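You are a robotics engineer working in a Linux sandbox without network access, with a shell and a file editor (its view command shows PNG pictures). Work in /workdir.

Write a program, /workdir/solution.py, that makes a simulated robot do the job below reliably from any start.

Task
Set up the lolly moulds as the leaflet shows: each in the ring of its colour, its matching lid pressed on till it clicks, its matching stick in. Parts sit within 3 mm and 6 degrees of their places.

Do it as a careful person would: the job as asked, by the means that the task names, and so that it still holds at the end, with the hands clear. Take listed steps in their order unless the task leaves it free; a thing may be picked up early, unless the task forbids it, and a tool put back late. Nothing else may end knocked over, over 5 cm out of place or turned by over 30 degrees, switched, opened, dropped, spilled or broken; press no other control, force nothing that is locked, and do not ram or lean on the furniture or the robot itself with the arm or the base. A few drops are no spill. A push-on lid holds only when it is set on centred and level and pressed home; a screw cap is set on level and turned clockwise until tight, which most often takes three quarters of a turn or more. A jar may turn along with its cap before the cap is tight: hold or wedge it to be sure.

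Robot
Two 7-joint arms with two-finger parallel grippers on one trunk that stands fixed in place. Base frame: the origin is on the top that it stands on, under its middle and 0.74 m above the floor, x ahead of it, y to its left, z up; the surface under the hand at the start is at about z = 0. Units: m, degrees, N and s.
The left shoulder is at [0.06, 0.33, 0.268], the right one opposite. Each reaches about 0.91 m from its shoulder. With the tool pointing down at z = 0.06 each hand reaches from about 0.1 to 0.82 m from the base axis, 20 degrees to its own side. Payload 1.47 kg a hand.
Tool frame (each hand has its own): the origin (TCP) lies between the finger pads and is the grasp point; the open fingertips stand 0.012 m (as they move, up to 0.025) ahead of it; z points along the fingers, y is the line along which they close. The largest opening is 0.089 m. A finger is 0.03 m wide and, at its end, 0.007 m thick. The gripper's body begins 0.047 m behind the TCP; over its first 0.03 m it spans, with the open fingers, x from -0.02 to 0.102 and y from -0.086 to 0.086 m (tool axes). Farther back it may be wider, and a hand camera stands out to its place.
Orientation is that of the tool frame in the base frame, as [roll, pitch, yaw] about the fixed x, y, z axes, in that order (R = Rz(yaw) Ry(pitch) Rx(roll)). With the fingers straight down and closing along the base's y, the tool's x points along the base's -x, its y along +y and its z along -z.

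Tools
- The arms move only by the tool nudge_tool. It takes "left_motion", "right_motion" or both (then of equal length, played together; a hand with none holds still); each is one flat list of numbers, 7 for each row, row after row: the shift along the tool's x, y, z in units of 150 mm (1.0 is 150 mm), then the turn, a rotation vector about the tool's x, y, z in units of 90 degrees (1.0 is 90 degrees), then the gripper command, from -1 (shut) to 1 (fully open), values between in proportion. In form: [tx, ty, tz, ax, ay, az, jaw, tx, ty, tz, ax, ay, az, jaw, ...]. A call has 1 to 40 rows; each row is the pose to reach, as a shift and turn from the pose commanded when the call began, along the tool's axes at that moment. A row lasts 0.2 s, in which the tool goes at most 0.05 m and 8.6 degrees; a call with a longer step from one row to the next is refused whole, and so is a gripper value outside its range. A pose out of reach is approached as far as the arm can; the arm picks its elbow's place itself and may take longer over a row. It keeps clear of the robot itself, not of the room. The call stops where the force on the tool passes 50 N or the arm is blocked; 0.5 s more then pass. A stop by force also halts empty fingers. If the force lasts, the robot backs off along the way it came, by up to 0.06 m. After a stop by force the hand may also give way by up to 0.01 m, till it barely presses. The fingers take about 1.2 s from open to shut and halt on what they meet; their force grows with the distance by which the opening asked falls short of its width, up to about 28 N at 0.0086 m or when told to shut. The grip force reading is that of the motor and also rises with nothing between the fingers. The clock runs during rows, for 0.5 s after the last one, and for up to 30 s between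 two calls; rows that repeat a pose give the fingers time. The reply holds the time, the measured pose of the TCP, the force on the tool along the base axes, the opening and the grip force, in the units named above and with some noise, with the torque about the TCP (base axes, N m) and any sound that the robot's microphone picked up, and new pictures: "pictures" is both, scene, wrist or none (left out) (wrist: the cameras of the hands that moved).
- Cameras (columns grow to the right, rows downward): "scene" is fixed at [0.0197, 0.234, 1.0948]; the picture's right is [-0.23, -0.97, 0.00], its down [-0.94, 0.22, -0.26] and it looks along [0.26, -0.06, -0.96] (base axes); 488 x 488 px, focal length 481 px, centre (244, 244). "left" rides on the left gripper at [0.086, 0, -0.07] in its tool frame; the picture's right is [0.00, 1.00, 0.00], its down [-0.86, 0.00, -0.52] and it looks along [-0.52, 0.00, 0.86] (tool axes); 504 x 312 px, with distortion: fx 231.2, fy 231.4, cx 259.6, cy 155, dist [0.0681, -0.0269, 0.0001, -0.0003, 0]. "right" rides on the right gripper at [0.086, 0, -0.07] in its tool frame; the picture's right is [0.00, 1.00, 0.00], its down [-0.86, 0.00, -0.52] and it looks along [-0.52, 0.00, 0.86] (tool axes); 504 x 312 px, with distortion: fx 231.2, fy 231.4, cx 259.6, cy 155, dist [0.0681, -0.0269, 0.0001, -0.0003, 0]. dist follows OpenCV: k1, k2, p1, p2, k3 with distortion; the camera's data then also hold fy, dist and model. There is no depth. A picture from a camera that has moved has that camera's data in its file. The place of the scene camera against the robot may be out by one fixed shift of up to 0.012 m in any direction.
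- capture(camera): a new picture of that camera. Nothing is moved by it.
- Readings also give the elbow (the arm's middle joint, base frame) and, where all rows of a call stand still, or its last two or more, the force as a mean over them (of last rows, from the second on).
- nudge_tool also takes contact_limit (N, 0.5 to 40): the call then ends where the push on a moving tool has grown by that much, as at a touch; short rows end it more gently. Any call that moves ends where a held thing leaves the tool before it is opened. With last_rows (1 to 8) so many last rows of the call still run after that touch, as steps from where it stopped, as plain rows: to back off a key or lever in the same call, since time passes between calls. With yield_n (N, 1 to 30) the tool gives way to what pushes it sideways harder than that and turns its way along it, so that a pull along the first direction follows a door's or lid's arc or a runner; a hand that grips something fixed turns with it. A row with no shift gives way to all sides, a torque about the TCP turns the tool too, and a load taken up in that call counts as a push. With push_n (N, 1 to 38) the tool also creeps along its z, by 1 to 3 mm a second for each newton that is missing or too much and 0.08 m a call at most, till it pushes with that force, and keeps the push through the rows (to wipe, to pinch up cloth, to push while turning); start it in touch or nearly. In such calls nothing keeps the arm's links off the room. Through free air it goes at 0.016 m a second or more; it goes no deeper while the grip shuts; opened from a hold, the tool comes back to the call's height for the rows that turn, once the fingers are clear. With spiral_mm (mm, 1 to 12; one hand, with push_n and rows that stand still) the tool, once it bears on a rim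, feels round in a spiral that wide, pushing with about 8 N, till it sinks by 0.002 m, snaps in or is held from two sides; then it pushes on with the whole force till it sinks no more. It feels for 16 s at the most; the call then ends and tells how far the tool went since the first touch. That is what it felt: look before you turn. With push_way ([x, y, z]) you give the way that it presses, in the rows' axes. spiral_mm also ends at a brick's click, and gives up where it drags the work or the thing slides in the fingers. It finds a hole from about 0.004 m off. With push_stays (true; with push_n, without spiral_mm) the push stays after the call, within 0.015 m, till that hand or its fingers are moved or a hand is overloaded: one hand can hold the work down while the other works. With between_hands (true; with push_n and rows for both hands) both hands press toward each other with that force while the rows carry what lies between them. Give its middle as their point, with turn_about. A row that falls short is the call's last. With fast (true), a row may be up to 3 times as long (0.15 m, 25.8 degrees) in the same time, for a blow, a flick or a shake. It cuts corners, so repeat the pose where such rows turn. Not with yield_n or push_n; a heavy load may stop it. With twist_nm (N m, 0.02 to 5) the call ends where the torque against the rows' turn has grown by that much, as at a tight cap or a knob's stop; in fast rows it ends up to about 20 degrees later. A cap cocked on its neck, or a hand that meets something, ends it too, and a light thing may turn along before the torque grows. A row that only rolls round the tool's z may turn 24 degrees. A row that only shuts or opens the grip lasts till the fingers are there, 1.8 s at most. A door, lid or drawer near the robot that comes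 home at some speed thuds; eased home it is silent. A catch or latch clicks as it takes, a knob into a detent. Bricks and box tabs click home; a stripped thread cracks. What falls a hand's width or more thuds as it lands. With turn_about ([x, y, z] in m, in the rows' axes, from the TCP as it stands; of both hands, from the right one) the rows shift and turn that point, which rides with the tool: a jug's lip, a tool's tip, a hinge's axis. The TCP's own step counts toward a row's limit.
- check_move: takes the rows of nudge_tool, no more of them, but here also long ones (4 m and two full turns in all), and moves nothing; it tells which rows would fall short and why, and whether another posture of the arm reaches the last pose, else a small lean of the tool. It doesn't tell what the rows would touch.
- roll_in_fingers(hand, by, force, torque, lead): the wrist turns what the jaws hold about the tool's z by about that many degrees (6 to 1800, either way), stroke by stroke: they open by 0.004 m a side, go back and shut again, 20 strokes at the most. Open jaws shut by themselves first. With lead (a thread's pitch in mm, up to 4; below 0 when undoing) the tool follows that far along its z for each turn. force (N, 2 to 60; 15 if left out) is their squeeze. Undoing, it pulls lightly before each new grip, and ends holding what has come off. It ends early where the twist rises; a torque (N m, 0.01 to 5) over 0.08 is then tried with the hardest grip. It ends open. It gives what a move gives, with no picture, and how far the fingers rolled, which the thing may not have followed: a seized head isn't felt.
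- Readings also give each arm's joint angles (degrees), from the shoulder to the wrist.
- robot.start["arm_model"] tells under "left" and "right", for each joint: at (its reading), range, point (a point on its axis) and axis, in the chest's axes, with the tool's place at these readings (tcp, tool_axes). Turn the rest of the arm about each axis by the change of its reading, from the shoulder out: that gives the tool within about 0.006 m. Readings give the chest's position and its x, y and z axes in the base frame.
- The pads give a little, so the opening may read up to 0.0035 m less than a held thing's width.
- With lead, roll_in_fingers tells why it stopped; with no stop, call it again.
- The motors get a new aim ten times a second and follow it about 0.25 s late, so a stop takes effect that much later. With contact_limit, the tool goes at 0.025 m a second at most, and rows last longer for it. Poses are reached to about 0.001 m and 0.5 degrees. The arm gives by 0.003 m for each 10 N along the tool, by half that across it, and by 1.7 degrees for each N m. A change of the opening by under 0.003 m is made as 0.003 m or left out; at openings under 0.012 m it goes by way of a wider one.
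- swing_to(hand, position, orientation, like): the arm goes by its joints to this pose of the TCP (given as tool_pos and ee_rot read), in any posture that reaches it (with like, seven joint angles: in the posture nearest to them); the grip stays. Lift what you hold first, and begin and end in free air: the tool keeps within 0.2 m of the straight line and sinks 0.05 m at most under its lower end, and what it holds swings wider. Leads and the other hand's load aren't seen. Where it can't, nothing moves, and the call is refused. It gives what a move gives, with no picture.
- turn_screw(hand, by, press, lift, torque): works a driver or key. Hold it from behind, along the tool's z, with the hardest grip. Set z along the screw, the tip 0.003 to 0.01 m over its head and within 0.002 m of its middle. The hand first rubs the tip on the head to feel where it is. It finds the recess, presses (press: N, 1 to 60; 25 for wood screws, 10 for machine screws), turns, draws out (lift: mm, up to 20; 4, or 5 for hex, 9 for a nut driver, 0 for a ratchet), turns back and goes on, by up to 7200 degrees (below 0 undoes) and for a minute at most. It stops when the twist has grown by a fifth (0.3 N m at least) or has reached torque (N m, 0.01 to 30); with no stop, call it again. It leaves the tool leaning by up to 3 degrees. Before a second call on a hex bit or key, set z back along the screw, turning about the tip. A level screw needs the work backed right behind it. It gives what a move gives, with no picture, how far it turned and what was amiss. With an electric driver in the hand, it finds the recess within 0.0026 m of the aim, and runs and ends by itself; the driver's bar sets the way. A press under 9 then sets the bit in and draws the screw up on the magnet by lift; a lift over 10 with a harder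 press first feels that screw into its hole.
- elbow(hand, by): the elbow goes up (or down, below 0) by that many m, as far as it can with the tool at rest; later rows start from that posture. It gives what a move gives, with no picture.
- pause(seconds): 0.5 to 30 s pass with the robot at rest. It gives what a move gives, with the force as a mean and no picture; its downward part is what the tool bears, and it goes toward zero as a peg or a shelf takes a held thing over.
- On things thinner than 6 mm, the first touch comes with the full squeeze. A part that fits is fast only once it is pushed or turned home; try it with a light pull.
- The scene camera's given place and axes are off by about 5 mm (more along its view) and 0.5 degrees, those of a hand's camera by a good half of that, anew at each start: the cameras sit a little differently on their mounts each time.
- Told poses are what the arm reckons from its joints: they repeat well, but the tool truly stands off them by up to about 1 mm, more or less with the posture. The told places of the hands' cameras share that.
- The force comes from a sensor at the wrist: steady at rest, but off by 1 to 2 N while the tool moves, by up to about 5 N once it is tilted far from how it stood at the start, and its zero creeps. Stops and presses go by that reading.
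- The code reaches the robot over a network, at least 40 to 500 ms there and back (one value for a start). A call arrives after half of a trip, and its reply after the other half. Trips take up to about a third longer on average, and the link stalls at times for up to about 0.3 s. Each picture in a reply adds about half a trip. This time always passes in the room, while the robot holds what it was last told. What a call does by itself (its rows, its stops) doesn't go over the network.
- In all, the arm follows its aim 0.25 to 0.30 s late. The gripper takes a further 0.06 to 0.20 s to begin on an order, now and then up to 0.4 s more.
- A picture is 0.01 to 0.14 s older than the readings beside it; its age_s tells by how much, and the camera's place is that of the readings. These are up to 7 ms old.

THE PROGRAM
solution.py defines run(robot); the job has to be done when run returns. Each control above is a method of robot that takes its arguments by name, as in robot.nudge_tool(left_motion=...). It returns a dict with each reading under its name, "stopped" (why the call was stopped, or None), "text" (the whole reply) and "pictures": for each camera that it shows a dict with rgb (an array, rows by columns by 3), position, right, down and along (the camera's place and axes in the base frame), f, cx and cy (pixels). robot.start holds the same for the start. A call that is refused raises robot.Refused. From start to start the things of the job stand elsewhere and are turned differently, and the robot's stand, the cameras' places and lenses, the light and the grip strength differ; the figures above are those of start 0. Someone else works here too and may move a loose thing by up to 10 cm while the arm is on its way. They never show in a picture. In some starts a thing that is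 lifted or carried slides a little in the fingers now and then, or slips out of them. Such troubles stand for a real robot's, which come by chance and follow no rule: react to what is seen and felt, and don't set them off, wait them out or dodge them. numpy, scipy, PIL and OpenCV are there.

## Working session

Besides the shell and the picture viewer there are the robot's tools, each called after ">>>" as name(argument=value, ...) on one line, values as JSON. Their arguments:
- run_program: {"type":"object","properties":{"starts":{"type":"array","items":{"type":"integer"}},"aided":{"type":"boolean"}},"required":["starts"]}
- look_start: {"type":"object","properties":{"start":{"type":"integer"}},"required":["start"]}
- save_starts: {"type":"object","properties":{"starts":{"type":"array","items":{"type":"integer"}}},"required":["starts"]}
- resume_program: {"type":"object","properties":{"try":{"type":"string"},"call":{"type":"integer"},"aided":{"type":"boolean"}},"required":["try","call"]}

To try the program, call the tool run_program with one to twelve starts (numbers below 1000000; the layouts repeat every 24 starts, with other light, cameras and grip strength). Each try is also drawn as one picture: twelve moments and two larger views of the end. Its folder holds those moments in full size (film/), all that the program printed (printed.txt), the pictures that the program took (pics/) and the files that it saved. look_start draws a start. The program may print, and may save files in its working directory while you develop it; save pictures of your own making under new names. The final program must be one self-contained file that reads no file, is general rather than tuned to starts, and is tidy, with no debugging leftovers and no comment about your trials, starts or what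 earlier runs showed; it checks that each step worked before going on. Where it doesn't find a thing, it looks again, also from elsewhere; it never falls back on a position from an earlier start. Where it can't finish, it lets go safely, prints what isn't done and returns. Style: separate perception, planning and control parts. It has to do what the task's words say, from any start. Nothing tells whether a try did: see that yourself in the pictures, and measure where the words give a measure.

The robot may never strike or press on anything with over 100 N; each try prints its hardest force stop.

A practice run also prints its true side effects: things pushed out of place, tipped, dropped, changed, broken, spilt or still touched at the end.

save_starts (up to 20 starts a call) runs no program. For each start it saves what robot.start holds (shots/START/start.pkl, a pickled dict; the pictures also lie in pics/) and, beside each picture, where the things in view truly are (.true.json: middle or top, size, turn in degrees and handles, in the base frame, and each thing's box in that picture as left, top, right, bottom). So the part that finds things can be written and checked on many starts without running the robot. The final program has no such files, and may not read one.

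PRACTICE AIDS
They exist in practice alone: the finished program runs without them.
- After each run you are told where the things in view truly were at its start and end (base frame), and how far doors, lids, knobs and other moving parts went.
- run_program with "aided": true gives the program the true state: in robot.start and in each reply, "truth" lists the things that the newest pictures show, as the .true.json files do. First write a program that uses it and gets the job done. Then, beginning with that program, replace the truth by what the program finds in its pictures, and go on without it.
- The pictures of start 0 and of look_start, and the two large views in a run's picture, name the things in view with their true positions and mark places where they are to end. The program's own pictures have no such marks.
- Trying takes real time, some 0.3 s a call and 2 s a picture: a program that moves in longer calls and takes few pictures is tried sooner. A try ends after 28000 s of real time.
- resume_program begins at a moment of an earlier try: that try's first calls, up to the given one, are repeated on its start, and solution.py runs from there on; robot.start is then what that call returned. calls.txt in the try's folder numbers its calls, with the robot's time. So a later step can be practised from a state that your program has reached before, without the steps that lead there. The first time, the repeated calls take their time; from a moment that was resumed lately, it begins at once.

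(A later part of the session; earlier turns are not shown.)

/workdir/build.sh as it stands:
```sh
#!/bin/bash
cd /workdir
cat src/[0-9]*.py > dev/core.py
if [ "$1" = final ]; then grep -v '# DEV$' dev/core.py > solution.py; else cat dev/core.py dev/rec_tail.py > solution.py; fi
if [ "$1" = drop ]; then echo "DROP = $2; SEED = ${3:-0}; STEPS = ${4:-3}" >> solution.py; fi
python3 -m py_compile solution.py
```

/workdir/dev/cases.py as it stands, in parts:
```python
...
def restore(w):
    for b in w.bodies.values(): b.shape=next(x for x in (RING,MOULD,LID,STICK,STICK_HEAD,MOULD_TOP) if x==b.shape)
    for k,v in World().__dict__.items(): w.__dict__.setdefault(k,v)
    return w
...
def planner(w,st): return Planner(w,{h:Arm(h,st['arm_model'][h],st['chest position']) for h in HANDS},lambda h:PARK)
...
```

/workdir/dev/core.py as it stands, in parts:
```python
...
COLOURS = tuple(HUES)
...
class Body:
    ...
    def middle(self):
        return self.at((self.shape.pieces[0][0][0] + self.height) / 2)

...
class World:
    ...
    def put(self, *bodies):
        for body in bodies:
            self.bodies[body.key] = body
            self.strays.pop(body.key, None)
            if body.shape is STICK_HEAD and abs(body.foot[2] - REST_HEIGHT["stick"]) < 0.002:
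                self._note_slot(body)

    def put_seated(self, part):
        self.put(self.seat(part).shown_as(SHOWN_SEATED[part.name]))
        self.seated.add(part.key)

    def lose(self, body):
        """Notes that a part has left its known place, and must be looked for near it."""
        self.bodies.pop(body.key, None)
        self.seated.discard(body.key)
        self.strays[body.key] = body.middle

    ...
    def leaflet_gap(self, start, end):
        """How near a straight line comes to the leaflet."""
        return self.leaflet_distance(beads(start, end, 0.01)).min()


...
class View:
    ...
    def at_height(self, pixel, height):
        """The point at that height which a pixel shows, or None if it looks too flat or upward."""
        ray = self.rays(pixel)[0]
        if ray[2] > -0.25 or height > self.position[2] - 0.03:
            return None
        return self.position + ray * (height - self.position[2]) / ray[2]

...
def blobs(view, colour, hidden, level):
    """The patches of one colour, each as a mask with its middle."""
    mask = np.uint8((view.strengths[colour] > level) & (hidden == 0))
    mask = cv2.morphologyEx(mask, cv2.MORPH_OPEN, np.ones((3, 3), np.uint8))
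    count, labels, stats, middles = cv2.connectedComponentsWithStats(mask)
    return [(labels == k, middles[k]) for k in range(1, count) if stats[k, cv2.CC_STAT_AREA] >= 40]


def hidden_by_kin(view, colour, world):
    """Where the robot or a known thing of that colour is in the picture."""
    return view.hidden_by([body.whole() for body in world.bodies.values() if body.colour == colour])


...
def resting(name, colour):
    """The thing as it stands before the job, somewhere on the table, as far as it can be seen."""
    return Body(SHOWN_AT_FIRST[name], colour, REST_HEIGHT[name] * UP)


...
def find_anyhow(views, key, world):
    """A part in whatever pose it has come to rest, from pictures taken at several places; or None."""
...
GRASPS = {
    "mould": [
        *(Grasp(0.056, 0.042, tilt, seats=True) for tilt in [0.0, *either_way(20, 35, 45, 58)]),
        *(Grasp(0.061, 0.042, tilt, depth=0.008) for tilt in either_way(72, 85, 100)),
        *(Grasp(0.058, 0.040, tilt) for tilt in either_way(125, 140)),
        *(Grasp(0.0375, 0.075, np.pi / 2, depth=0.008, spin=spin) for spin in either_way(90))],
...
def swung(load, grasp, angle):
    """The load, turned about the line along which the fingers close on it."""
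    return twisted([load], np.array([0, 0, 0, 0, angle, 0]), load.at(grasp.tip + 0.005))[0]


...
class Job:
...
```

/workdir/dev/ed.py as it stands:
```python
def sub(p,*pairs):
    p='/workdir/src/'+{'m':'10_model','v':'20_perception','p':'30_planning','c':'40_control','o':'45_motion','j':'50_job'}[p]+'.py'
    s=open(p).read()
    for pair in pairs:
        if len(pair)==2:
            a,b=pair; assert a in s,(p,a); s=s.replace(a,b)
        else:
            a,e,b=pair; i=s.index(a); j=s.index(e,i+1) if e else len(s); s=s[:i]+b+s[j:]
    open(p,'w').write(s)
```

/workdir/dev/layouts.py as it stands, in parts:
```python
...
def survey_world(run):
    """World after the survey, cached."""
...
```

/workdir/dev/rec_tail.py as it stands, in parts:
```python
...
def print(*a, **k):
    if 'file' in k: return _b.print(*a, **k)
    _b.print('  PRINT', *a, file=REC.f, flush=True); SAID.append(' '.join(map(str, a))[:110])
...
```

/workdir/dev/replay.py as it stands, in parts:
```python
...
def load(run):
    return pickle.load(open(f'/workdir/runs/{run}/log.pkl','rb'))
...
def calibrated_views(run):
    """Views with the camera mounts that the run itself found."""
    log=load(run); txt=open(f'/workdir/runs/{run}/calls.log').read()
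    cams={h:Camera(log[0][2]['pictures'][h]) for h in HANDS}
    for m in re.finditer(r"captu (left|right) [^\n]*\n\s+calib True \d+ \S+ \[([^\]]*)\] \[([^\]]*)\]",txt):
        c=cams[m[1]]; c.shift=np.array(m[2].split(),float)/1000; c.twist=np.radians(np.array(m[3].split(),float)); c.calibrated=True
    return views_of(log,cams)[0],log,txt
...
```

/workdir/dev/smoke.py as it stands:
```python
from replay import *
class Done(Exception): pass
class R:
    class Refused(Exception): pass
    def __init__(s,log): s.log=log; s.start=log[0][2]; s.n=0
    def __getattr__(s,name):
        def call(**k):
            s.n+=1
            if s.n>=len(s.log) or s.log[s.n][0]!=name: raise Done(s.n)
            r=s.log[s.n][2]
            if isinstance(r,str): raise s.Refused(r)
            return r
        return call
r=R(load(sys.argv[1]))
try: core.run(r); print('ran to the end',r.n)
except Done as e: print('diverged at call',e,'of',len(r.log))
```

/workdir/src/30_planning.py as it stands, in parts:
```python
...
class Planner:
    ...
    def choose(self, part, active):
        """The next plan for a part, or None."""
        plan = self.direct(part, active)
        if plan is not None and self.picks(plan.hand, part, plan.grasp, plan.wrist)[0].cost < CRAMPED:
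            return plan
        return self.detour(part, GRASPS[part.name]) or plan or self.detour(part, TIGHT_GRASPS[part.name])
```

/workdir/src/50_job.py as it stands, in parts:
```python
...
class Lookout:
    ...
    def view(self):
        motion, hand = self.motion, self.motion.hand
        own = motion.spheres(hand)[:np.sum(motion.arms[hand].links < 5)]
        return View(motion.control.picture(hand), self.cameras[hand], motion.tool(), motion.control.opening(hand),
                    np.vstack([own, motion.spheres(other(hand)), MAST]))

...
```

View /workdir/dev/a.png

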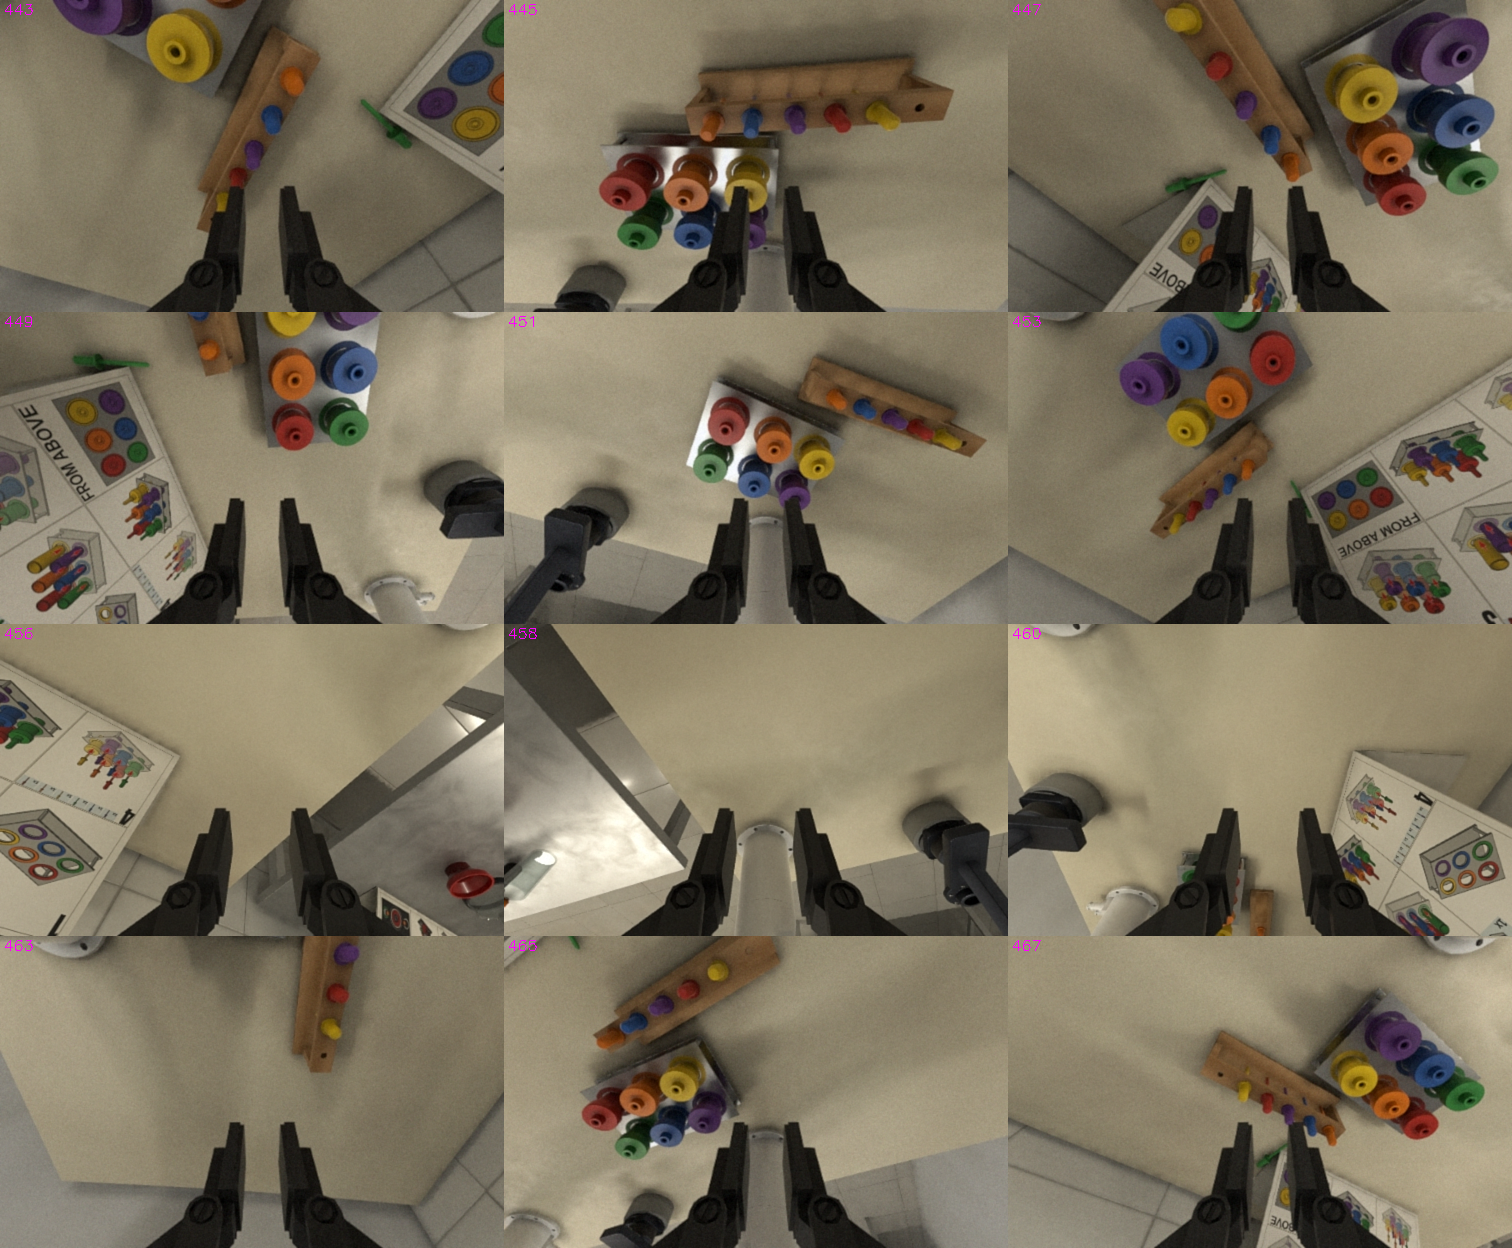

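```bash
cd /workdir/dev && cat > _e.py <<'EOF'
from ed import sub
sub('v',
('''        patches = [blobs(view, colour, hidden_by_kin(view, colour, world), level) for view in views]
''','''        patches = [stray_patches(view, colour, level, world) for view in views]
'''),
('''def crossings(views''','''def stray_patches(view, colour, level, world):
    """The patches of one colour that belong neither to a known thing nor to a drawing on the leaflet."""
    return [(blob, middle) for blob, middle in blobs(view, colour, hidden_by_kin(view, colour, world), level)
            if (behind := view.at_height(middle, 0.0)) is not None and world.leaflet_gap(view.position, behind) > -0.008]


def crossings(views'''))
EOF
python3 _e.py; cd ..; ./build.sh; cd dev; cat cases.py | head -50; cat layouts.py; cat t_cases.py
```

```text
from layouts import *
import copy
def arr(s): return np.array(s.split(),float)
def restore(w):
    for b in w.bodies.values(): b.shape=next(x for x in (RING,MOULD,LID,STICK,STICK_HEAD,MOULD_TOP) if x==b.shape)
    for k,v in World().__dict__.items(): w.__dict__.setdefault(k,v)
    return w
def stuck(run):
    """Worlds at the moments when no plan was found."""
    txt=open(f'/workdir/runs/{run}/calls.log').read()
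    if 'out of reach for now' not in txt: return
    w,st=survey_world(run); seen=[]
    for l in txt.split('\n'):
        m=re.match(r"\s+(\w+|==) \('(\w+)', '(\w+)'\) \[([^\]]*)\] ?(.*)",l)
        if not m: continue
        key=m[2],m[3]
        if m[1]=='placed' and float(m[5].split()[0])>0.5 and w.can_seat(key): w.put_seated(resting(*key))
        elif m[1]=='found' and key[0]!='ring' or m[1]=='upright' and float(m[5].split()[0])>0.8: w.put(resting(*key).placed(arr(m[4])/1000))
        elif m[1]=='fallen':
            ax=unit(arr(re.search(r'\[([^\]]*)\]',m[5])[1])); b=Body(WHOLE[key[0]],key[1],np.zeros(3)); w.put(b.placed(arr(m[4])/1000-b.height/2*ax,ax))
        elif m[1]=='==' and m[5]=='None' and (key,m[4]) not in seen:
            seen.append((key,m[4])); yield restore(copy.deepcopy(w)),st,key
def all_cases():
    f='/workdir/dev/cases.pkl'; C=pickle.load(open(f,'rb')) if os.path.exists(f) else {}
    for d in sorted(glob.glob('/workdir/runs/*_start*/calls.log')):
        run=d.split('/')[-2]
        if int(run[:3])>=16 and run not in C: C[run]=list(stuck(run))
    pickle.dump(C,open(f,'wb'))
    return [(run,restore(w),st,key) for run in C for w,st,key in C[run]]
def planner(w,st): return Planner(w,{h:Arm(h,st['arm_model'][h],st['chest position']) for h in HANDS},lambda h:PARK)
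def sketch(w,part,title,size=330,scale=1100):
    im=np.full((size,size,3),235,np.uint8); c=part.middle
    px=lambda P:np.round(np.column_stack([size/2-(P[:,1]-c[1])*scale,size/2-(P[:,0]-c[0])*scale])).astype(np.int32)
    g=np.stack(np.meshgrid(c[0]+(size/2-np.arange(size))/scale,c[1]+(size/2-np.arange(size))/scale,0.0,indexing='ij'),-1)[:,:,0]
    im[(w.leaflet_distance(g)<0)|(g[...,1]<w.side_wall)]=170
    for y,r in ((.33,.063),(-.33,.063)): im[np.hypot(g[...,0]-.06,g[...,1]-y)<r]=150
    im[np.hypot(g[...,0],g[...,1])<.052]=90
    for b in w.furniture(): cv2.polylines(im,[cv2.convexHull(px(box_corners(b)))],True,(90,60,20))
    for b in [x for x in w.bodies.values() if x.shape is not RING]+[part]:
        for r in b.rims(): cv2.fillConvexPoly(im,cv2.convexHull(px(r)),PAL[b.colour]); cv2.polylines(im,[cv2.convexHull(px(r))],True,(0,0,0))
    cv2.putText(im,title,(3,12),0,0.42,(0,0,0)); im[-1]=0; im[:,-1]=0
    return im
if __name__=='__main__':
    C=all_cases()
    save([sketch(w,w.bodies[k],f'{i} {run[:3]}_{run[9:]} {k[1]} {k[0]} z{w.bodies[k].middle[2]*1000:.0f} t{np.degrees(w.bodies[k].tilt):.0f}',270,900) for i,(run,w,st,k) in enumerate(C) if len(sys.argv)<2 or i>=int(sys.argv[1])],'a.png',5)
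from replay import *
import glob,os,re
def survey_world(run):
    """World after the survey, cached."""
    f=f'/workdir/dev/cache/{run}.pkl'
    if os.path.exists(f):
        w,st=pickle.load(open(f,'rb'))
        for b in w.bodies.values(): b.shape=next(x for x in (RING,MOULD,LID,STICK,STICK_HEAD) if x==b.shape)
        return w,st
    log=load(run); txt=open(f'/workdir/runs/{run}/calls.log').read()
    last=int(re.findall(r'^(\d+) ',txt[:txt.index('== (')],re.M)[-1])
    vs,c=views_of(log[:last+1]); w=World(); measure_room(vs[:6],w); take_stock(vs,w)
    for h in HANDS: calibrate(c[h],[v for v in vs if v.hand==h],w)
    take_stock(vs,w)
    st={k:v for k,v in log[0][2].items() if k!='pictures'}
    os.makedirs('/workdir/dev/cache',exist_ok=True); pickle.dump((w,st),open(f,'wb')); return w,st
def latest():
    d={}
    for r in sorted(glob.glob('/workdir/runs/*_start*/calls.log')):
        run=r.split('/')[-2]
        if int(run[:3])>=12 and os.path.exists(r.replace('calls.log','log.pkl')) and '== (' in open(r).read(): d.setdefault(int(run.split('start')[1])%24,run)
    return d
from cases import *
import time
from multiprocessing import Pool
C=all_cases()
def f(i):
    run,w,st,k=C[i]; w.far_wall=0.765; w.side_wall=w.__dict__.get('wall',w.side_wall); P=planner(w,st); t=time.process_time(); p=P.choose(w.bodies[k],'left')
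    return f"{i} {k[0]} {time.process_time()-t:.0f}s "+('None' if p is None else f"{p.cost:.1f} {p.hand} w{p.wrist} tip{p.grasp.tip*1000:.0f} t{np.degrees(p.grasp.tilt):.0f} spin{np.degrees(p.grasp.spin):.0f} play{p.grasp.play*1000:.0f} {p.grasp.seats}")
with Pool(2) as p: print('\n'.join(p.map(f,eval(sys.argv[1]) if len(sys.argv)>1 else range(len(C)),1)))
```

```bash
cd /workdir/dev && cat > t_40.py <<'EOF'
from cases import *
core.log=lambda *a: print('  ',*a)
run='024_start40'
w,st=survey_world(run); w=restore(w)
for n in ('mould','lid'):
    for c in COLOURS: w.put_seated(resting(n,c))
vs,log_,txt=calibrated_views(run)
key=('stick','green'); w.lose(w.bodies[key])
for last in (447,453):
    V=[v for v in vs if 443<=v.call<=last]
    b=find_anyhow(V,key,w); print(last,b and (b.middle.round(3),b.axis.round(2)))
print([t for v in V for t in v.truth or [] if t['name']=='green stick'][:1])
if b:
    w.put(b); core.log=lambda *a:0; print(planner(w,st).choose(b,'right'))
EOF
python3 t_40.py 2>&1 | grep -v "found\|calib"
```

```text
447 None
453 None
[]
```

```bash
cd /workdir/dev && cat >> t_40.py <<'EOF'
print(w.leaflet, w.leaflet_width, re.findall('room.*',txt))
for v in V:
    print(v.call,[(m.round(),int(b.sum()),(p:=v.at_height(m,0.0)) is not None and round(w.leaflet_gap(v.position,p),3)) for b,m in blobs(v,'green',hidden_by_kin(v,'green',w),0.17)])
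EOF
python3 t_40.py 2>&1 | grep -v "found\|calib"; python3 - <<'EOF'
import pickle
log=pickle.load(open('/workdir/runs/024_start40/log.pkl','rb'))
print([t for t in log[0][2]['truth'] if 'leaf' in t['name'] or 'card' in t['name']][:1])
print({t['name'] for n,k,r in log if isinstance(r,dict) for t in r.get('truth') or []})
EOF
```

```text
447 None
453 None
[]
Pose(position=array([ 0.51447683, -0.04751827,  0.        ]), axes=array([[ 0.99756405, -0.06975647,  0.        ],
       [ 0.06975647,  0.99756405,  0.        ],
       [ 0.        ,  0.        ,  1.        ]])) 0.445 ['room -0.87 0.77 [ 0.514 -0.048  0.   ] 4 0.92 0.445']
443 [(array([494.,  31.]), 575, np.float64(-0.039)), (array([389., 127.]), 647, np.float64(-0.004))]
445 []
447 [(array([183., 182.]), 509, np.float64(-0.008)), (array([267., 304.]), 120, np.float64(-0.078))]
449 [(array([105.,  50.]), 692, np.float64(-0.004)), (array([137., 140.]), 356, np.float64(-0.04)), (array([ 14., 199.]), 395, np.float64(-0.221)), (array([154., 215.]), 184, np.float64(-0.079)), (array([ 69., 286.]), 229, np.float64(-0.108))]
451 []
453 [(array([462., 134.]), 489, np.float64(-0.094)), (array([359., 165.]), 332, np.float64(-0.047)), (array([285., 173.]), 47, np.float64(0.017)), (array([419., 259.]), 261, np.float64(-0.117)), (array([432., 278.]), 206, np.float64(-0.118))]
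[]
{'red lolly mould', 'orange lolly stick', 'orange mould lid', 'yellow lolly stick', 'blue lolly stick', 'lolly stand', 'red lolly stick', 'green lolly stick', 'red mould lid', 'orange lolly mould', 'yellow mould lid', 'green lolly mould', 'yellow lolly mould', 'purple lolly mould', 'purple lolly stick', 'blue lolly mould'}
```

```bash
cd /workdir/dev && cat > _e.py <<'EOF'
from ed import sub
sub('v',
('def on_table(view','def wood_share','''def over_table(point, world):
    x, y, z = point
    return -0.25 < x < world.far_wall + 0.02 and abs(y) < 0.9 and -0.01 < z < 0.15


def on_leaflet(view, pixel, world, depth=0.0):
    """Whether the sight line through a pixel goes that deep into the leaflet, so that it may show a drawing."""
    behind = view.at_height(pixel, 0.0)
    return behind is None or world.leaflet_gap(view.position, behind) < -depth


'''),
('''                if (overlap > 0.55 and on_table(view, body.middle, world)
''','''                if (overlap > 0.55 and over_table(body.middle, world) and not on_leaflet(view, middle, world)
'''),
('''            if (behind := view.at_height(middle, 0.0)) is not None and world.leaflet_gap(view.position, behind) > -0.008]''',
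'''            if not on_leaflet(view, middle, world, 0.02)]'''),
('''            if (np.linalg.norm(near - other_near) < 0.02 and borne
                    and (on_table(one, point, world) or on_table(another, point, world))
''','''            if (np.linalg.norm(near - other_near) < 0.02 and borne and over_table(point, world)
'''),
('''            if (score > 0.6 and fit.support > 0.5 and fit.in_sight > 60 and score + fit.support > most
                    and any(on_table(view, body.middle, world) for view in views)):
''','''            if score > 0.6 and fit.support > 0.5 and fit.in_sight > 60 and score + fit.support > most:
'''))
EOF
python3 _e.py; cd ..; ./build.sh; cd dev; sed -i '/^print(w.leaflet/,$d; s/green stick/green lolly stick/' t_40.py; python3 t_40.py 2>&1 | grep -v "found\|calib"
```

```text
   anyhow ('stick', 'green') 0.17 [ 542. -263.    7.] 86 0.82 1.0 136
   anyhow ('stick', 'green') 0.32 [ 541. -263.    9.] 91 0.93 1.0 136
   fallen ('stick', 'green') [ 540.3 -262.8   10. ] [ 0.99 -0.15 -0.  ] 90
447 (array([ 0.54 , -0.263,  0.01 ]), array([ 0.99, -0.15, -0.  ]))
   anyhow ('stick', 'green') 0.17 [ 540. -263.    9.] 87 0.79 0.99 228
   anyhow ('stick', 'green') 0.32 [ 539. -263.    9.] 91 0.94 0.99 228
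   fallen ('stick', 'green') [ 540.1 -262.9   10. ] [ 0.99 -0.15 -0.  ] 90
453 (array([ 0.54 , -0.263,  0.01 ]), array([ 0.99, -0.15, -0.  ]))
[{'name': 'green lolly stick', 'centre': [0.541, -0.263, 0.01], 'size': [0.02, 0.02, 0.099], 'yaw': -98.0, 'tilt': 90, 'foot_top_z': [-0.004, 0.024]}]
Plan(cost=np.float64(5.832404629754047), hand='right', grasp=Grasp(tip=np.float64(0.012), width=0.006, tilt=np.float64(-1.2566370614359172), aside=0.006, depth=0.002, seats=False, spin=0.0, play=0.008), wrist=0)
```

```bash
cd /workdir && cat > dev/force_tail.py <<'EOF'


GRASPS['lid'] = [g for g in GRASPS['lid'] if g.tilt != 0]
_pick = Job.pick
def _swung_pick(self, part, plan):
    _pick(self, part, plan); m = self.motion
    if part.name == 'stick':
        a = np.radians([2.5, -4, 5.5, -7, 8, -2][COLOURS.index(part.colour)])
        m.load = m.load._replace(part=swung(m.load.part, m.load.grasp, a)); log('special swung', np.degrees(a))
Job.pick = _swung_pick
EOF
./build.sh; cat dev/force_tail.py >> solution.py; cd dev; python3 names.py core.py; python3 smoke.py 024_start38 2>&1 | tail -3
```

```text
undefined set() set()
unused {'words'}
long [967, 1214, 1323, 1386, 2038]
swing failed left [  71.  -44.   -4.  152.    5.   90. -157.] [  57.  -26.  -17.  141.    6.   79. -139.] [  70.  -43.   -5.  152.    5.   89. -156.]
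diverged at call 47 of 888
```

>>> run_program(starts=[53,46,47,65], aided=true)

```text
start 53: the program ran to its end; ended at 782 s after 465 calls; force stops 0; side effects: none; picture: runs/025_start53/film.png
truly, at the start (base frame, m): lolly stand middle [0.209, 0.167, 0.021], turned -15.0 degrees; red lolly mould middle [0.368, 0.322, 0.038], turned -137.0 degrees; red lolly stick middle [0.395, -0.069, 0.064], turned -90.0 degrees; orange lolly mould middle [0.175, 0.419, 0.038], turned -76.0 degrees; orange lolly stick middle [0.395, 0.045, 0.064], turned -90.0 degrees; yellow lolly mould middle [0.343, 0.564, 0.038], turned 36.0 degrees; yellow lolly stick middle [0.395, -0.107, 0.064], turned -90.0 degrees; green lolly mould middle [0.255, 0.306, 0.038], turned 17.0 degrees; green lolly stick middle [0.395, -0.145, 0.064], turned -90.0 degrees; blue lolly mould middle [0.384, 0.241, 0.038], turned 78.0 degrees; blue lolly stick middle [0.395, 0.007, 0.064], turned -90.0 degrees; purple lolly stick middle [0.395, -0.031, 0.064], turned -90.0 degrees; red mould lid middle [0.135, -0.056, 0.012], turned 152.0 degrees; orange mould lid middle [0.323, -0.226, 0.012], turned -150.0 degrees; yellow mould lid middle [0.38, 0.123, 0.012], turned 60.0 degrees; green mould lid middle [0.176, -0.195, 0.012], turned -125.0 degrees
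truly, at the end (base frame, m): lolly stand middle [0.209, 0.167, 0.021], turned -15.0 degrees; red lolly mould middle [0.153, 0.216, 0.044], turned 73.0 degrees; red lolly stick middle [0.152, 0.216, 0.079], turned -106.0 degrees; orange lolly mould middle [0.218, 0.2, 0.044], turned -30.0 degrees; orange lolly stick middle [0.218, 0.2, 0.079], turned -163.0 degrees; yellow lolly mould middle [0.284, 0.182, 0.044], turned -53.0 degrees; yellow lolly stick middle [0.284, 0.181, 0.079], turned 165.0 degrees; green lolly mould middle [0.135, 0.152, 0.044], turned 122.0 degrees; green lolly stick middle [0.134, 0.151, 0.079], turned 89.0 degrees; blue lolly mould middle [0.201, 0.133, 0.044], turned 60.0 degrees; blue lolly stick middle [0.053, 0.012, 0.01], turned -12.0 degrees; purple lolly mould middle [0.266, 0.116, 0.044], turned -82.0 degrees; purple lolly stick middle [0.266, 0.115, 0.079], turned -105.0 degrees; red mould lid middle [0.152, 0.216, 0.083], turned 138.0 degrees; orange mould lid middle [0.218, 0.2, 0.083], turned -132.0 degrees; yellow mould lid middle [0.284, 0.182, 0.083], turned 1.0 degrees
12 lines; last: Not done: blue stick

start 46: the program ran to its end; ended at 1067 s after 543 calls; force stops 0; side effects: none; picture: runs/025_start46/film.png
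truly, at the start (base frame, m): lolly stand middle [0.26, 0.14, 0.021], turned -90.0 degrees; red lolly mould middle [0.367, 0.295, 0.038], turned 138.0 degrees; red lolly stick middle [0.381, -0.047, 0.064], turned -90.0 degrees; orange lolly mould middle [0.203, 0.505, 0.038], turned 41.0 degrees; orange lolly stick middle [0.38, 0.067, 0.064], turned -90.0 degrees; yellow lolly mould middle [0.207, 0.43, 0.038], turned 79.0 degrees; yellow lolly stick middle [0.381, -0.085, 0.064], turned -90.0 degrees; green lolly mould middle [0.124, 0.226, 0.038], turned -93.0 degrees; green lolly stick middle [0.381, -0.123, 0.064], turned -90.0 degrees; blue lolly mould middle [0.382, 0.182, 0.038], turned -96.0 degrees; blue lolly stick middle [0.38, 0.029, 0.064], turned -90.0 degrees; purple lolly mould middle [0.275, 0.341, 0.038], turned 92.0 degrees; purple lolly stick middle [0.38, -0.009, 0.064], turned -90.0 degrees; red mould lid middle [0.057, -0.098, 0.012], turned -166.0 degrees; orange mould lid middle [0.293, -0.327, 0.012], turned -128.0 degrees; yellow mould lid middle [0.25, -0.077, 0.012], turned 82.0 degrees
truly, at the end (base frame, m): lolly stand middle [0.26, 0.14, 0.021], turned -90.0 degrees; red lolly mould middle [0.294, 0.208, 0.044], turned 154.0 degrees; red lolly stick middle [0.294, 0.207, 0.079], turned -89.0 degrees; orange lolly mould middle [0.294, 0.14, 0.044], turned -52.0 degrees; orange lolly stick middle [0.295, 0.14, 0.079], turned -147.0 degrees; yellow lolly mould middle [0.295, 0.072, 0.044], turned -7.0 degrees; yellow lolly stick middle [0.295, 0.072, 0.079], turned -59.0 degrees; green lolly mould middle [0.226, 0.207, 0.044], turned -92.0 degrees; green lolly stick middle [0.226, 0.207, 0.079], turned 179.0 degrees; blue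 lolly mould middle [0.226, 0.138, 0.046], turned -109.0 degrees; blue lolly stick middle [0.228, 0.16, 0.083], turned -8.0 degrees; purple lolly mould middle [0.227, 0.072, 0.044], turned 38.0 degrees; purple lolly stick middle [0.227, 0.072, 0.079], turned -180.0 degrees; red mould lid middle [0.294, 0.208, 0.083], turned -146.0 degrees; orange mould lid middle [0.294, 0.14, 0.083], turned 113.0 degrees; yellow mould lid middle [0.295, 0.072, 0.083], turned 113.0 degrees
8 lines; last: All six moulds are set up.

start 47: the program ran to its end; ended at 510 s after 272 calls; force stops 0; side effects: ly lid blue is still touched; picture: runs/025_start47/film.png
truly, at the start (base frame, m): lolly stand middle [0.31, -0.129, 0.021], turned 178.0 degrees; red lolly mould middle [0.271, 0.09, 0.038], turned 15.0 degrees; red lolly stick middle [0.32, -0.381, 0.064], turned -91.0 degrees; orange lolly mould middle [0.029, 0.14, 0.038], turned -121.0 degrees; orange lolly stick middle [0.323, -0.267, 0.064], turned -91.0 degrees; yellow lolly mould middle [0.344, 0.021, 0.038], turned 87.0 degrees; yellow lolly stick middle [0.32, -0.419, 0.064], turned -91.0 degrees; green lolly mould middle [0.093, -0.08, 0.038], turned 79.0 degrees; green lolly stick middle [0.319, -0.457, 0.064], turned -91.0 degrees; blue lolly mould middle [0.124, 0.034, 0.038], turned -102.0 degrees; blue lolly stick middle [0.322, -0.305, 0.064], turned -91.0 degrees; purple lolly mould middle [0.282, 0.278, 0.038], turned 151.0 degrees; purple lolly stick middle [0.321, -0.343, 0.064], turned -91.0 degrees; red mould lid middle [0.081, -0.44, 0.012], turned -59.0 degrees; orange mould lid middle [0.187, -0.434, 0.012], turned -117.0 degrees; yellow mould lid middle [0.405, -0.344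, 0.012], turned 79.0 degrees
truly, at the end (base frame, m): lolly stand middle [0.31, -0.129, 0.021], turned 178.0 degrees; red lolly mould middle [0.377, -0.165, 0.044], turned 30.0 degrees; orange lolly mould middle [0.309, -0.164, 0.044], turned -75.0 degrees; orange lolly stick middle [0.323, -0.267, 0.064], turned -91.0 degrees; yellow lolly mould middle [0.241, -0.161, 0.044], turned 84.0 degrees; green lolly mould middle [0.379, -0.097, 0.044], turned 78.0 degrees; blue lolly mould middle [0.31, -0.095, 0.044], turned -71.0 degrees; blue lolly stick middle [0.322, -0.305, 0.064], turned -91.0 degrees; purple lolly mould middle [0.242, -0.094, 0.044], turned 105.0 degrees; purple lolly stick middle [0.321, -0.343, 0.064], turned -91.0 degrees; red mould lid middle [0.377, -0.165, 0.083], turned -45.0 degrees; orange mould lid middle [0.309, -0.164, 0.083], turned -70.0 degrees; yellow mould lid middle [0.241, -0.161, 0.083], turned -165.0 degrees; green mould lid middle [0.379, -0.097, 0.083], turned 3.0 degrees; blue mould lid middle [0.341, -0.096, 0.157], turned 125.0 degrees; purple mould lid middle [0.407, -0.577, 0.012], turned -103.0 degrees
5 lines; last: CRASH  part.colour]
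           ~~~~~~~~~~~^^^^^^^^^^^^^^^^^^^^^^^^^^^^^^^^^^^
KeyError: ('mould', 'blue')

start 65: the program ran to its end; ended at 1190 s after 597 calls; force stops 0; side effects: none; picture: runs/025_start65/film.png
truly, at the start (base frame, m): lolly stand middle [0.159, 0.124, 0.021], turned 78.0 degrees; red lolly mould middle [0.208, 0.393, 0.038], turned 179.0 degrees; red lolly stick middle [0.381, -0.119, 0.064], turned -86.0 degrees; orange lolly mould middle [0.431, 0.367, 0.038], turned -95.0 degrees; orange lolly stick middle [0.373, -0.006, 0.064], turned -86.0 degrees; yellow lolly mould middle [0.384, 0.269, 0.038], turned -5.0 degrees; yellow lolly stick middle [0.384, -0.157, 0.064], turned -86.0 degrees; green lolly mould middle [0.276, 0.424, 0.038], turned 177.0 degrees; green lolly stick middle [0.386, -0.195, 0.064], turned -86.0 degrees; blue lolly mould middle [0.178, 0.327, 0.038], turned 125.0 degrees; blue lolly stick middle [0.376, -0.044, 0.064], turned -86.0 degrees; purple lolly mould middle [0.473, 0.257, 0.038], turned -60.0 degrees; purple lolly stick middle [0.378, -0.081, 0.064], turned -86.0 degrees; red mould lid middle [0.211, -0.377, 0.012], turned 139.0 degrees; orange mould lid middle [0.555, -0.098, 0.012], turned 58.0 degrees; yellow mould lid middle [0.306, 0.257, 0.012], turned -114.0 degrees
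truly, at the end (base frame, m): lolly stand middle [0.159, 0.124, 0.021], turned 78.0 degrees; red lolly mould middle [0.111, 0.064, 0.044], turned 150.0 degrees; red lolly stick middle [0.11, 0.064, 0.079], turned -101.0 degrees; orange lolly mould middle [0.126, 0.131, 0.044], turned 147.0 degrees; orange lolly stick middle [0.127, 0.131, 0.079], turned -112.0 degrees; yellow lolly mould middle [0.14, 0.198, 0.044], turned -90.0 degrees; yellow lolly stick middle [0.141, 0.198, 0.079], turned 65.0 degrees; green lolly mould middle [0.178, 0.051, 0.044], turned 146.0 degrees; green lolly stick middle [0.178, 0.051, 0.079], turned -101.0 degrees; blue lolly mould middle [0.193, 0.116, 0.044], turned 0.0 degrees; blue lolly stick middle [0.167, 0.119, 0.085], turned -129.0 degrees; purple lolly mould middle [0.207, 0.183, 0.044], turned -133.0 degrees; purple lolly stick middle [0.207, 0.183, 0.079], turned 139.0 degrees; red mould lid middle [0.111, 0.064, 0.083], turned -10.0 degrees; orange mould lid middle [0.126, 0.131, 0.083], turned 15.0 degrees; yellow mould lid middle [0.14, 0.198, 0.083], turned -143.0 degrees
18 lines; last: All six moulds are set up.
```

```bash
cd /workdir && for s in 53 46 47 65; do echo "=== $s"; grep -n "PRINT\|swung\|  high\|== (" runs/025_start$s/calls.log | sed -e 's/Plan(cost=np.float64//; s/grasp=Grasp(tip=[^,]*, width=[^,]*, //; s/np.float64//g; s/aside.*//; s/\(\.[0-9][0-9]\)[0-9]*/\1/g' | awk -F: '{l=$1; $1=""; sub(/^ +/,""); if ($0 ~ /==/) printf "\n%s %s", l, $0; else printf " | %s", $0}' | grep -v "^[0-9]* == ('mould'[^|]*| high [-0-9.]*$" | cut -c1-330; echo; done
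```

```text
=== 53

275 == ('lid', 'yellow') [380. 123.   0.] (2.25), hand='left', tilt=(0.20),  | high 1.6
311 == ('lid', 'purple') [488.  42.   0.] (2.42), hand='left', tilt=(0.20),  | high 1.6
347 == ('lid', 'blue') [304. -51.   0.] (2.52), hand='left', tilt=(0.20),  | high 1.6
383 == ('lid', 'red') [135. -56.   0.] (5.54), hand='left', tilt=(0.20),  | high 1.4
421 == ('lid', 'green') [ 177. -196.    0.] (4.10), hand='left', tilt=(0.20),  | high 1.5
460 == ('lid', 'orange') [ 324. -226.    0.] (2.82), hand='left', tilt=(0.20),  | high 1.7
496 == ('stick', 'orange') [396.  44.  14.] (3.51), hand='left', tilt=0.0,  | special swung -4.0 | high -2.0
529 == ('stick', 'blue') [395.   7.  14.] (3.01), hand='left', tilt=0.0,  | special swung 8.0 | high 55.5 | high 54.7 | high 66.5 | high 52.6 | high 66.3 | PRINT blue stick  it did not go in | high 54.5 | high 53.5 | high 55.3 | high 50.9 | high 66.0 | PRINT blue stick  it did not go in | high 53.6 | high 52.0 | high 54.3 | high
759 == ('stick', 'blue') [ 44. -37.   9.] None | PRINT blue stick  out of reach for now
761 == ('stick', 'purple') [395. -31.  14.] (2.83), hand='left', tilt=0.0,  | special swung -2.0 | high -1.8
794 == ('stick', 'red') [395. -70.  14.] (3.95), hand='left', tilt=(0.34),  | special swung 2.5 | high 0.9
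828 == ('stick', 'yellow') [ 395. -107.   14.] (2.94), hand='left', tilt=0.0,  | special swung 5.5 | high 2.7
861 == ('stick', 'green') [ 395. -146.   14.] (3.99), hand='left', tilt=0.0,  | special swung -7.0 | PRINT green stick  its mould does not stand straight | PRINT green stick  its mould does not stand straight | high 65.4 | high 66.3 | high 54.6 | high 0.5
931 == ('stick', 'blue') [ 44. -37.   9.] None | PRINT blue stick  out of reach for now
933 == ('stick', 'blue') [ 44. -37.   9.] None | PRINT blue stick  out of reach for now | PRINT Not done  blue stick

=== 46

267 == ('lid', 'green') [57. 99. -0.] (5.09), hand='left', tilt=(0.20),  | high 5.2
303 == ('lid', 'purple') [511. -44.   0.] (2.29), hand='left', tilt=(0.20),  | high 1.9
339 == ('lid', 'yellow') [250. -77.  -0.] (1.97), hand='left', tilt=(0.20),  | high 1.4
375 == ('lid', 'red') [ 57. -99.  -0.] (5.17), hand='left', tilt=(0.20),  | high 1.7
411 == ('lid', 'blue') [ 147. -131.    0.] (2.62), hand='left', tilt=(0.20),  | high 3.7
447 == ('lid', 'orange') [ 293. -327.    0.] (2.64), hand='left', tilt=(0.20),  | high 1.5
483 == ('stick', 'orange') [380.  67.  14.] (2.70), hand='left', tilt=0.0,  | special swung -4.0 | high -0.8
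516 == ('stick', 'blue') [380.  29.  14.] (2.90), hand='left', tilt=0.0,  | special swung 8.0 | high 55.5 | high 54.6 | high 66.0 | high 52.9 | high 66.2 | PRINT blue stick  it did not go in | high 54.6 | high 54.0 | high 55.7 | high 52.2 | high 66.0 | PRINT blue stick  it did not go in | high 54.3 | high 53.1 | high 54.9 | high
751 == ('stick', 'blue') [243. -67.  10.] (3.01), hand='left', tilt=(-1.69),  | special swung 8.0
802 == ('stick', 'blue') [545. -34.  10.] (7.16), hand='left', tilt=(-0.61),  | special swung 8.0 | high 7.2
849 == ('stick', 'purple') [380.  -9.  14.] (2.54), hand='left', tilt=0.0,  | special swung -2.0 | high -0.0
882 == ('stick', 'red') [380. -46.  14.] (2.76), hand='left', tilt=0.0,  | special swung 2.5 | high -0.4
915 == ('stick', 'yellow') [381. -85.  14.] (2.62), hand='left', tilt=0.0,  | special swung 5.5 | high 66.1 | high 55.1 | high 0.6
962 == ('stick', 'green') [ 381. -123.   14.] (3.54), hand='left', tilt=0.0,  | special swung -7.0 | high 65.2 | high 66.0 | high 54.5 | high 0.3 | PRINT blue stick  it is not seen in its place | PRINT All six moulds are set up.

=== 47

87 == ('mould', 'orange') [ 29. 140.   0.] (4.11), hand='left', tilt=0.0,  | PRINT swing failed left [127. -58. -22. 149. -24.  87. 133.] [140. -68. -28. 154. -28.  91. 137.] [132. -65. -24. 154. -24.  88. 131.] | PRINT swing failed left [132. -65. -24. 154. -24.  88. 131.] [145. -73. -30. 156. -30.  93. 130.] [137. -70. -26. 15
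253 == ('lid', 'green') [  53. -222.    0.] (6.64), hand='right', tilt=(0.78), 
305 == ('lid', 'green') [340.  50.   0.] (2.03), hand='left', tilt=(0.20),  | high 1.3
341 == ('lid', 'yellow') [ 405. -344.    0.] (2.85), hand='left', tilt=(0.20),  | high 1.5
377 == ('lid', 'orange') [ 187. -433.    0.] (6.48), hand='right', tilt=(-0.20),  | high 1.1
417 == ('lid', 'red') [  78. -442.    0.] (4.53), hand='right', tilt=(-0.61), 
454 == ('lid', 'red') [360.  49.   0.] (2.24), hand='left', tilt=(0.20),  | high 1.4
490 == ('lid', 'blue') [ 142. -558.    0.] (4.63), hand='right', tilt=(0.20),  | PRINT blue lid  its mould does not stand straight | PRINT CRASH  part.colour]

=== 65

129 == ('mould', 'blue') [177. 327.  -0.] (7.22), hand='left', tilt=(-0.34),  | PRINT blue mould  it is not where it was
153 == ('mould', 'blue') [213. 266.   0.] (3.56), hand='left', tilt=(0.34),  | PRINT swing failed left [  13.  -41.   -4.  151.    5.   88. -156.] [ 61. -29.   8. 143.  -8.  81. 145.] [  13.  -41.   -4.  151.    5.   88. -156.] | high 0.1
292 == ('lid', 'yellow') [306. 258.   0.] (4.15), hand='left', tilt=(0.20),  | high 1.4
328 == ('lid', 'blue') [294. -44.  -0.] (2.48), hand='left', tilt=(0.20),  | high 1.9
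364 == ('lid', 'orange') [556. -97.   0.] (2.98), hand='left', tilt=(0.20),  | high 1.9
400 == ('lid', 'purple') [  52. -161.    0.] (5.87), hand='right', tilt=(0.38),  | PRINT purple lid  stopped (right hand)  the held thing left the tool; the commanded pose is now the measured one | PRINT swing failed right [138. -63. -37. 154. -33.  84.  -4.] [142. -66. -40. 154. -36.  87. 120.] [136. -62. -36. 155. -32.  83. 11
460 == ('lid', 'purple') [  73. -110.   25.] (4.25), hand='right', tilt=(-2.70), 
534 == ('lid', 'purple') [344. 124.  25.] (5.03), hand='right', tilt=(2.07), 
577 == ('lid', 'purple') [348. 126.   0.] (2.89), hand='left', tilt=(0.20),  | high 1.6
613 == ('lid', 'green') [ 389. -276.    0.] (2.66), hand='left', tilt=(0.20),  | high 2.0
649 == ('lid', 'red') [ 212. -377.    0.] (4.15), hand='left', tilt=(0.20),  | high 2.2
695 == ('stick', 'orange') [373.  -5.  14.] (3.54), hand='left', tilt=0.0,  | special swung -4.0 | high -0.0
728 == ('stick', 'blue') [376. -43.  14.] (2.95), hand='left', tilt=0.0,  | special swung 8.0 | high 58.1 | high 57.3 | high 68.6 | high 55.6 | high 68.8 | PRINT blue stick  it did not go in | high 57.1 | high 55.9 | high 57.6 | high 52.7 | high 68.0 | PRINT blue stick  it did not go in | high 56.0 | high 53.5 | high 56.0 | high
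958 == ('stick', 'blue') [405. 166.  10.] (7.43), hand='left', tilt=(-1.13),  | special swung 8.0 | high 65.1 | high 51.5 | high 50.9 | high 5.5
1014 == ('stick', 'purple') [378. -81.  14.] (3.95), hand='left', tilt=0.0,  | special swung -2.0 | high 0.1
1048 == ('stick', 'red') [ 381. -119.   14.] (2.99), hand='left', tilt=0.0,  | special swung 2.5 | high 1.1
1081 == ('stick', 'yellow') [ 384. -157.   14.] (3.81), hand='left', tilt=(0.34),  | special swung 5.5 | high 69.3 | high 58.8 | high 3.7
1129 == ('stick', 'green') [ 387. -195.   14.] (2.90), hand='left', tilt=0.0,  | special swung -7.0 | high 55.8 | high 66.0 | high 54.6 | high 0.5 | PRINT All six moulds are set up.
```

```bash
cd /workdir && grep -n "placed ('stick', 'blue')" runs/025_start46/calls.log runs/025_start65/calls.log; grep -n -B4 "does not stand straight" runs/025_start*/calls.log | cut -c1-150; echo; cat runs/02[0-5]*/calls.log | grep "placed ('stick'" | awk '{print $(NF-1), $NF}' | python3 -c "
import sys,numpy as np
a=np.loadtxt(sys.stdin); print(len(a)); 
for lo,hi in ((0,15),(15,25),(25,40),(40,70),(70,1000)):
    b=a[(a[:,1]>=lo)&(a[:,1]<hi)]; print(lo,hi,len(b),np.histogram(b[:,0],[0,.1,.3,.5,.6,.7,.8,.9,1.01])[0])"
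```

```text
runs/025_start46/calls.log:729:      placed ('stick', 'blue') [0. 0. 0.] 0.0 4
runs/025_start46/calls.log:789:      placed ('stick', 'blue') [0. 0. 0.] 0.0 0
runs/025_start46/calls.log:848:      placed ('stick', 'blue') [0.7 1.  0. ] 0.66 32
runs/025_start46/calls.log:1023:      placed ('stick', 'blue') [ 1.8 -2.9  0. ] 0.47 19
runs/025_start46/calls.log:1033:      placed ('stick', 'blue') [0. 0. 0.] 0.0 14
runs/025_start46/calls.log:1044:      placed ('stick', 'blue') [0. 0. 0.] 0.0 15
runs/025_start46/calls.log:1055:      placed ('stick', 'blue') [ 2.4 -3.7  0. ] 0.39 38
runs/025_start46/calls.log:1062:      placed ('stick', 'blue') [ 2.4 -3.7  0. ] 0.42 38
runs/025_start46/calls.log:1074:      placed ('stick', 'blue') [ 0.6 -2.   0. ] 0.54 78
runs/025_start65/calls.log:938:      placed ('stick', 'blue') [0. 0. 0.] 0.0 0
runs/025_start65/calls.log:1013:      placed ('stick', 'blue') [0. 0. 0.] 0.0 0
runs/025_start65/calls.log:1190:      placed ('stick', 'blue') [-4.   2.4  0. ] 1.0 12
runs/025_start47/calls.log-511-271 None cpu0.0 captu right {'camera': 'right'} None None None   
runs/025_start47/calls.log-512-      load ('lid', 'blue') [0.2 0.2 0.9] [ 0.4 -0.   0.1] 1.0 45 
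runs/025_start47/calls.log-513-      stand [-0.4  0.4  0. ] 0.91 385
runs/025_start47/calls.log-514-      base ('mould', 'blue') [0. 0. 0.] 0.0 18 to ring [0. 0.]
runs/025_start47/calls.log:515:  PRINT blue lid: its mould does not stand straight
--
runs/025_start53/calls.log-880-438 None cpu0.0 captu left {'camera': 'left'} None None None   
runs/025_start53/calls.log-881-      load ('stick', 'green') [1.  0.  0.8] [-0.8  0.  -0.1] 0.77 47 
runs/025_start53/calls.log-882-      stand [0.6 0.2 0. ] 0.9 340
runs/025_start53/calls.log-883-      base ('lid', 'green') [0. 0. 0.] 0.0 20 to ring [ 0.3 -0.8]
runs/025_start53/calls.log:884:  PRINT green stick: its mould does not stand straight
--
runs/025_start53/calls.log-888-441 None cpu0.0 captu left {'camera': 'left'} None None None   
runs/025_start53/calls.log-889-      load ('stick', 'green') [ 0.8 -0.2  0.8] [-0.6  0.1 -0.1] 0.77 47 
runs/025_start53/calls.log-890-      stand [0.2 0.1 0. ] 0.92 398
runs/025_start53/calls.log-891-      base ('lid', 'green') [0. 0. 0.] 0.0 24 to ring [ 0.3 -0.8]
runs/025_start53/calls.log:892:  PRINT green stick: its mould does not stand straight

286
0 15 139 [122   0   0   0   0   0   2  15]
15 25 65 [15  0  2  0  0  1  5 42]
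25 40 45 [13  0  2  0  1  0  2 27]
40 70 20 [18  0  0  0  0  0  0  2]
70 1000 17 [15  0  0  1  0  0  0  1]
```

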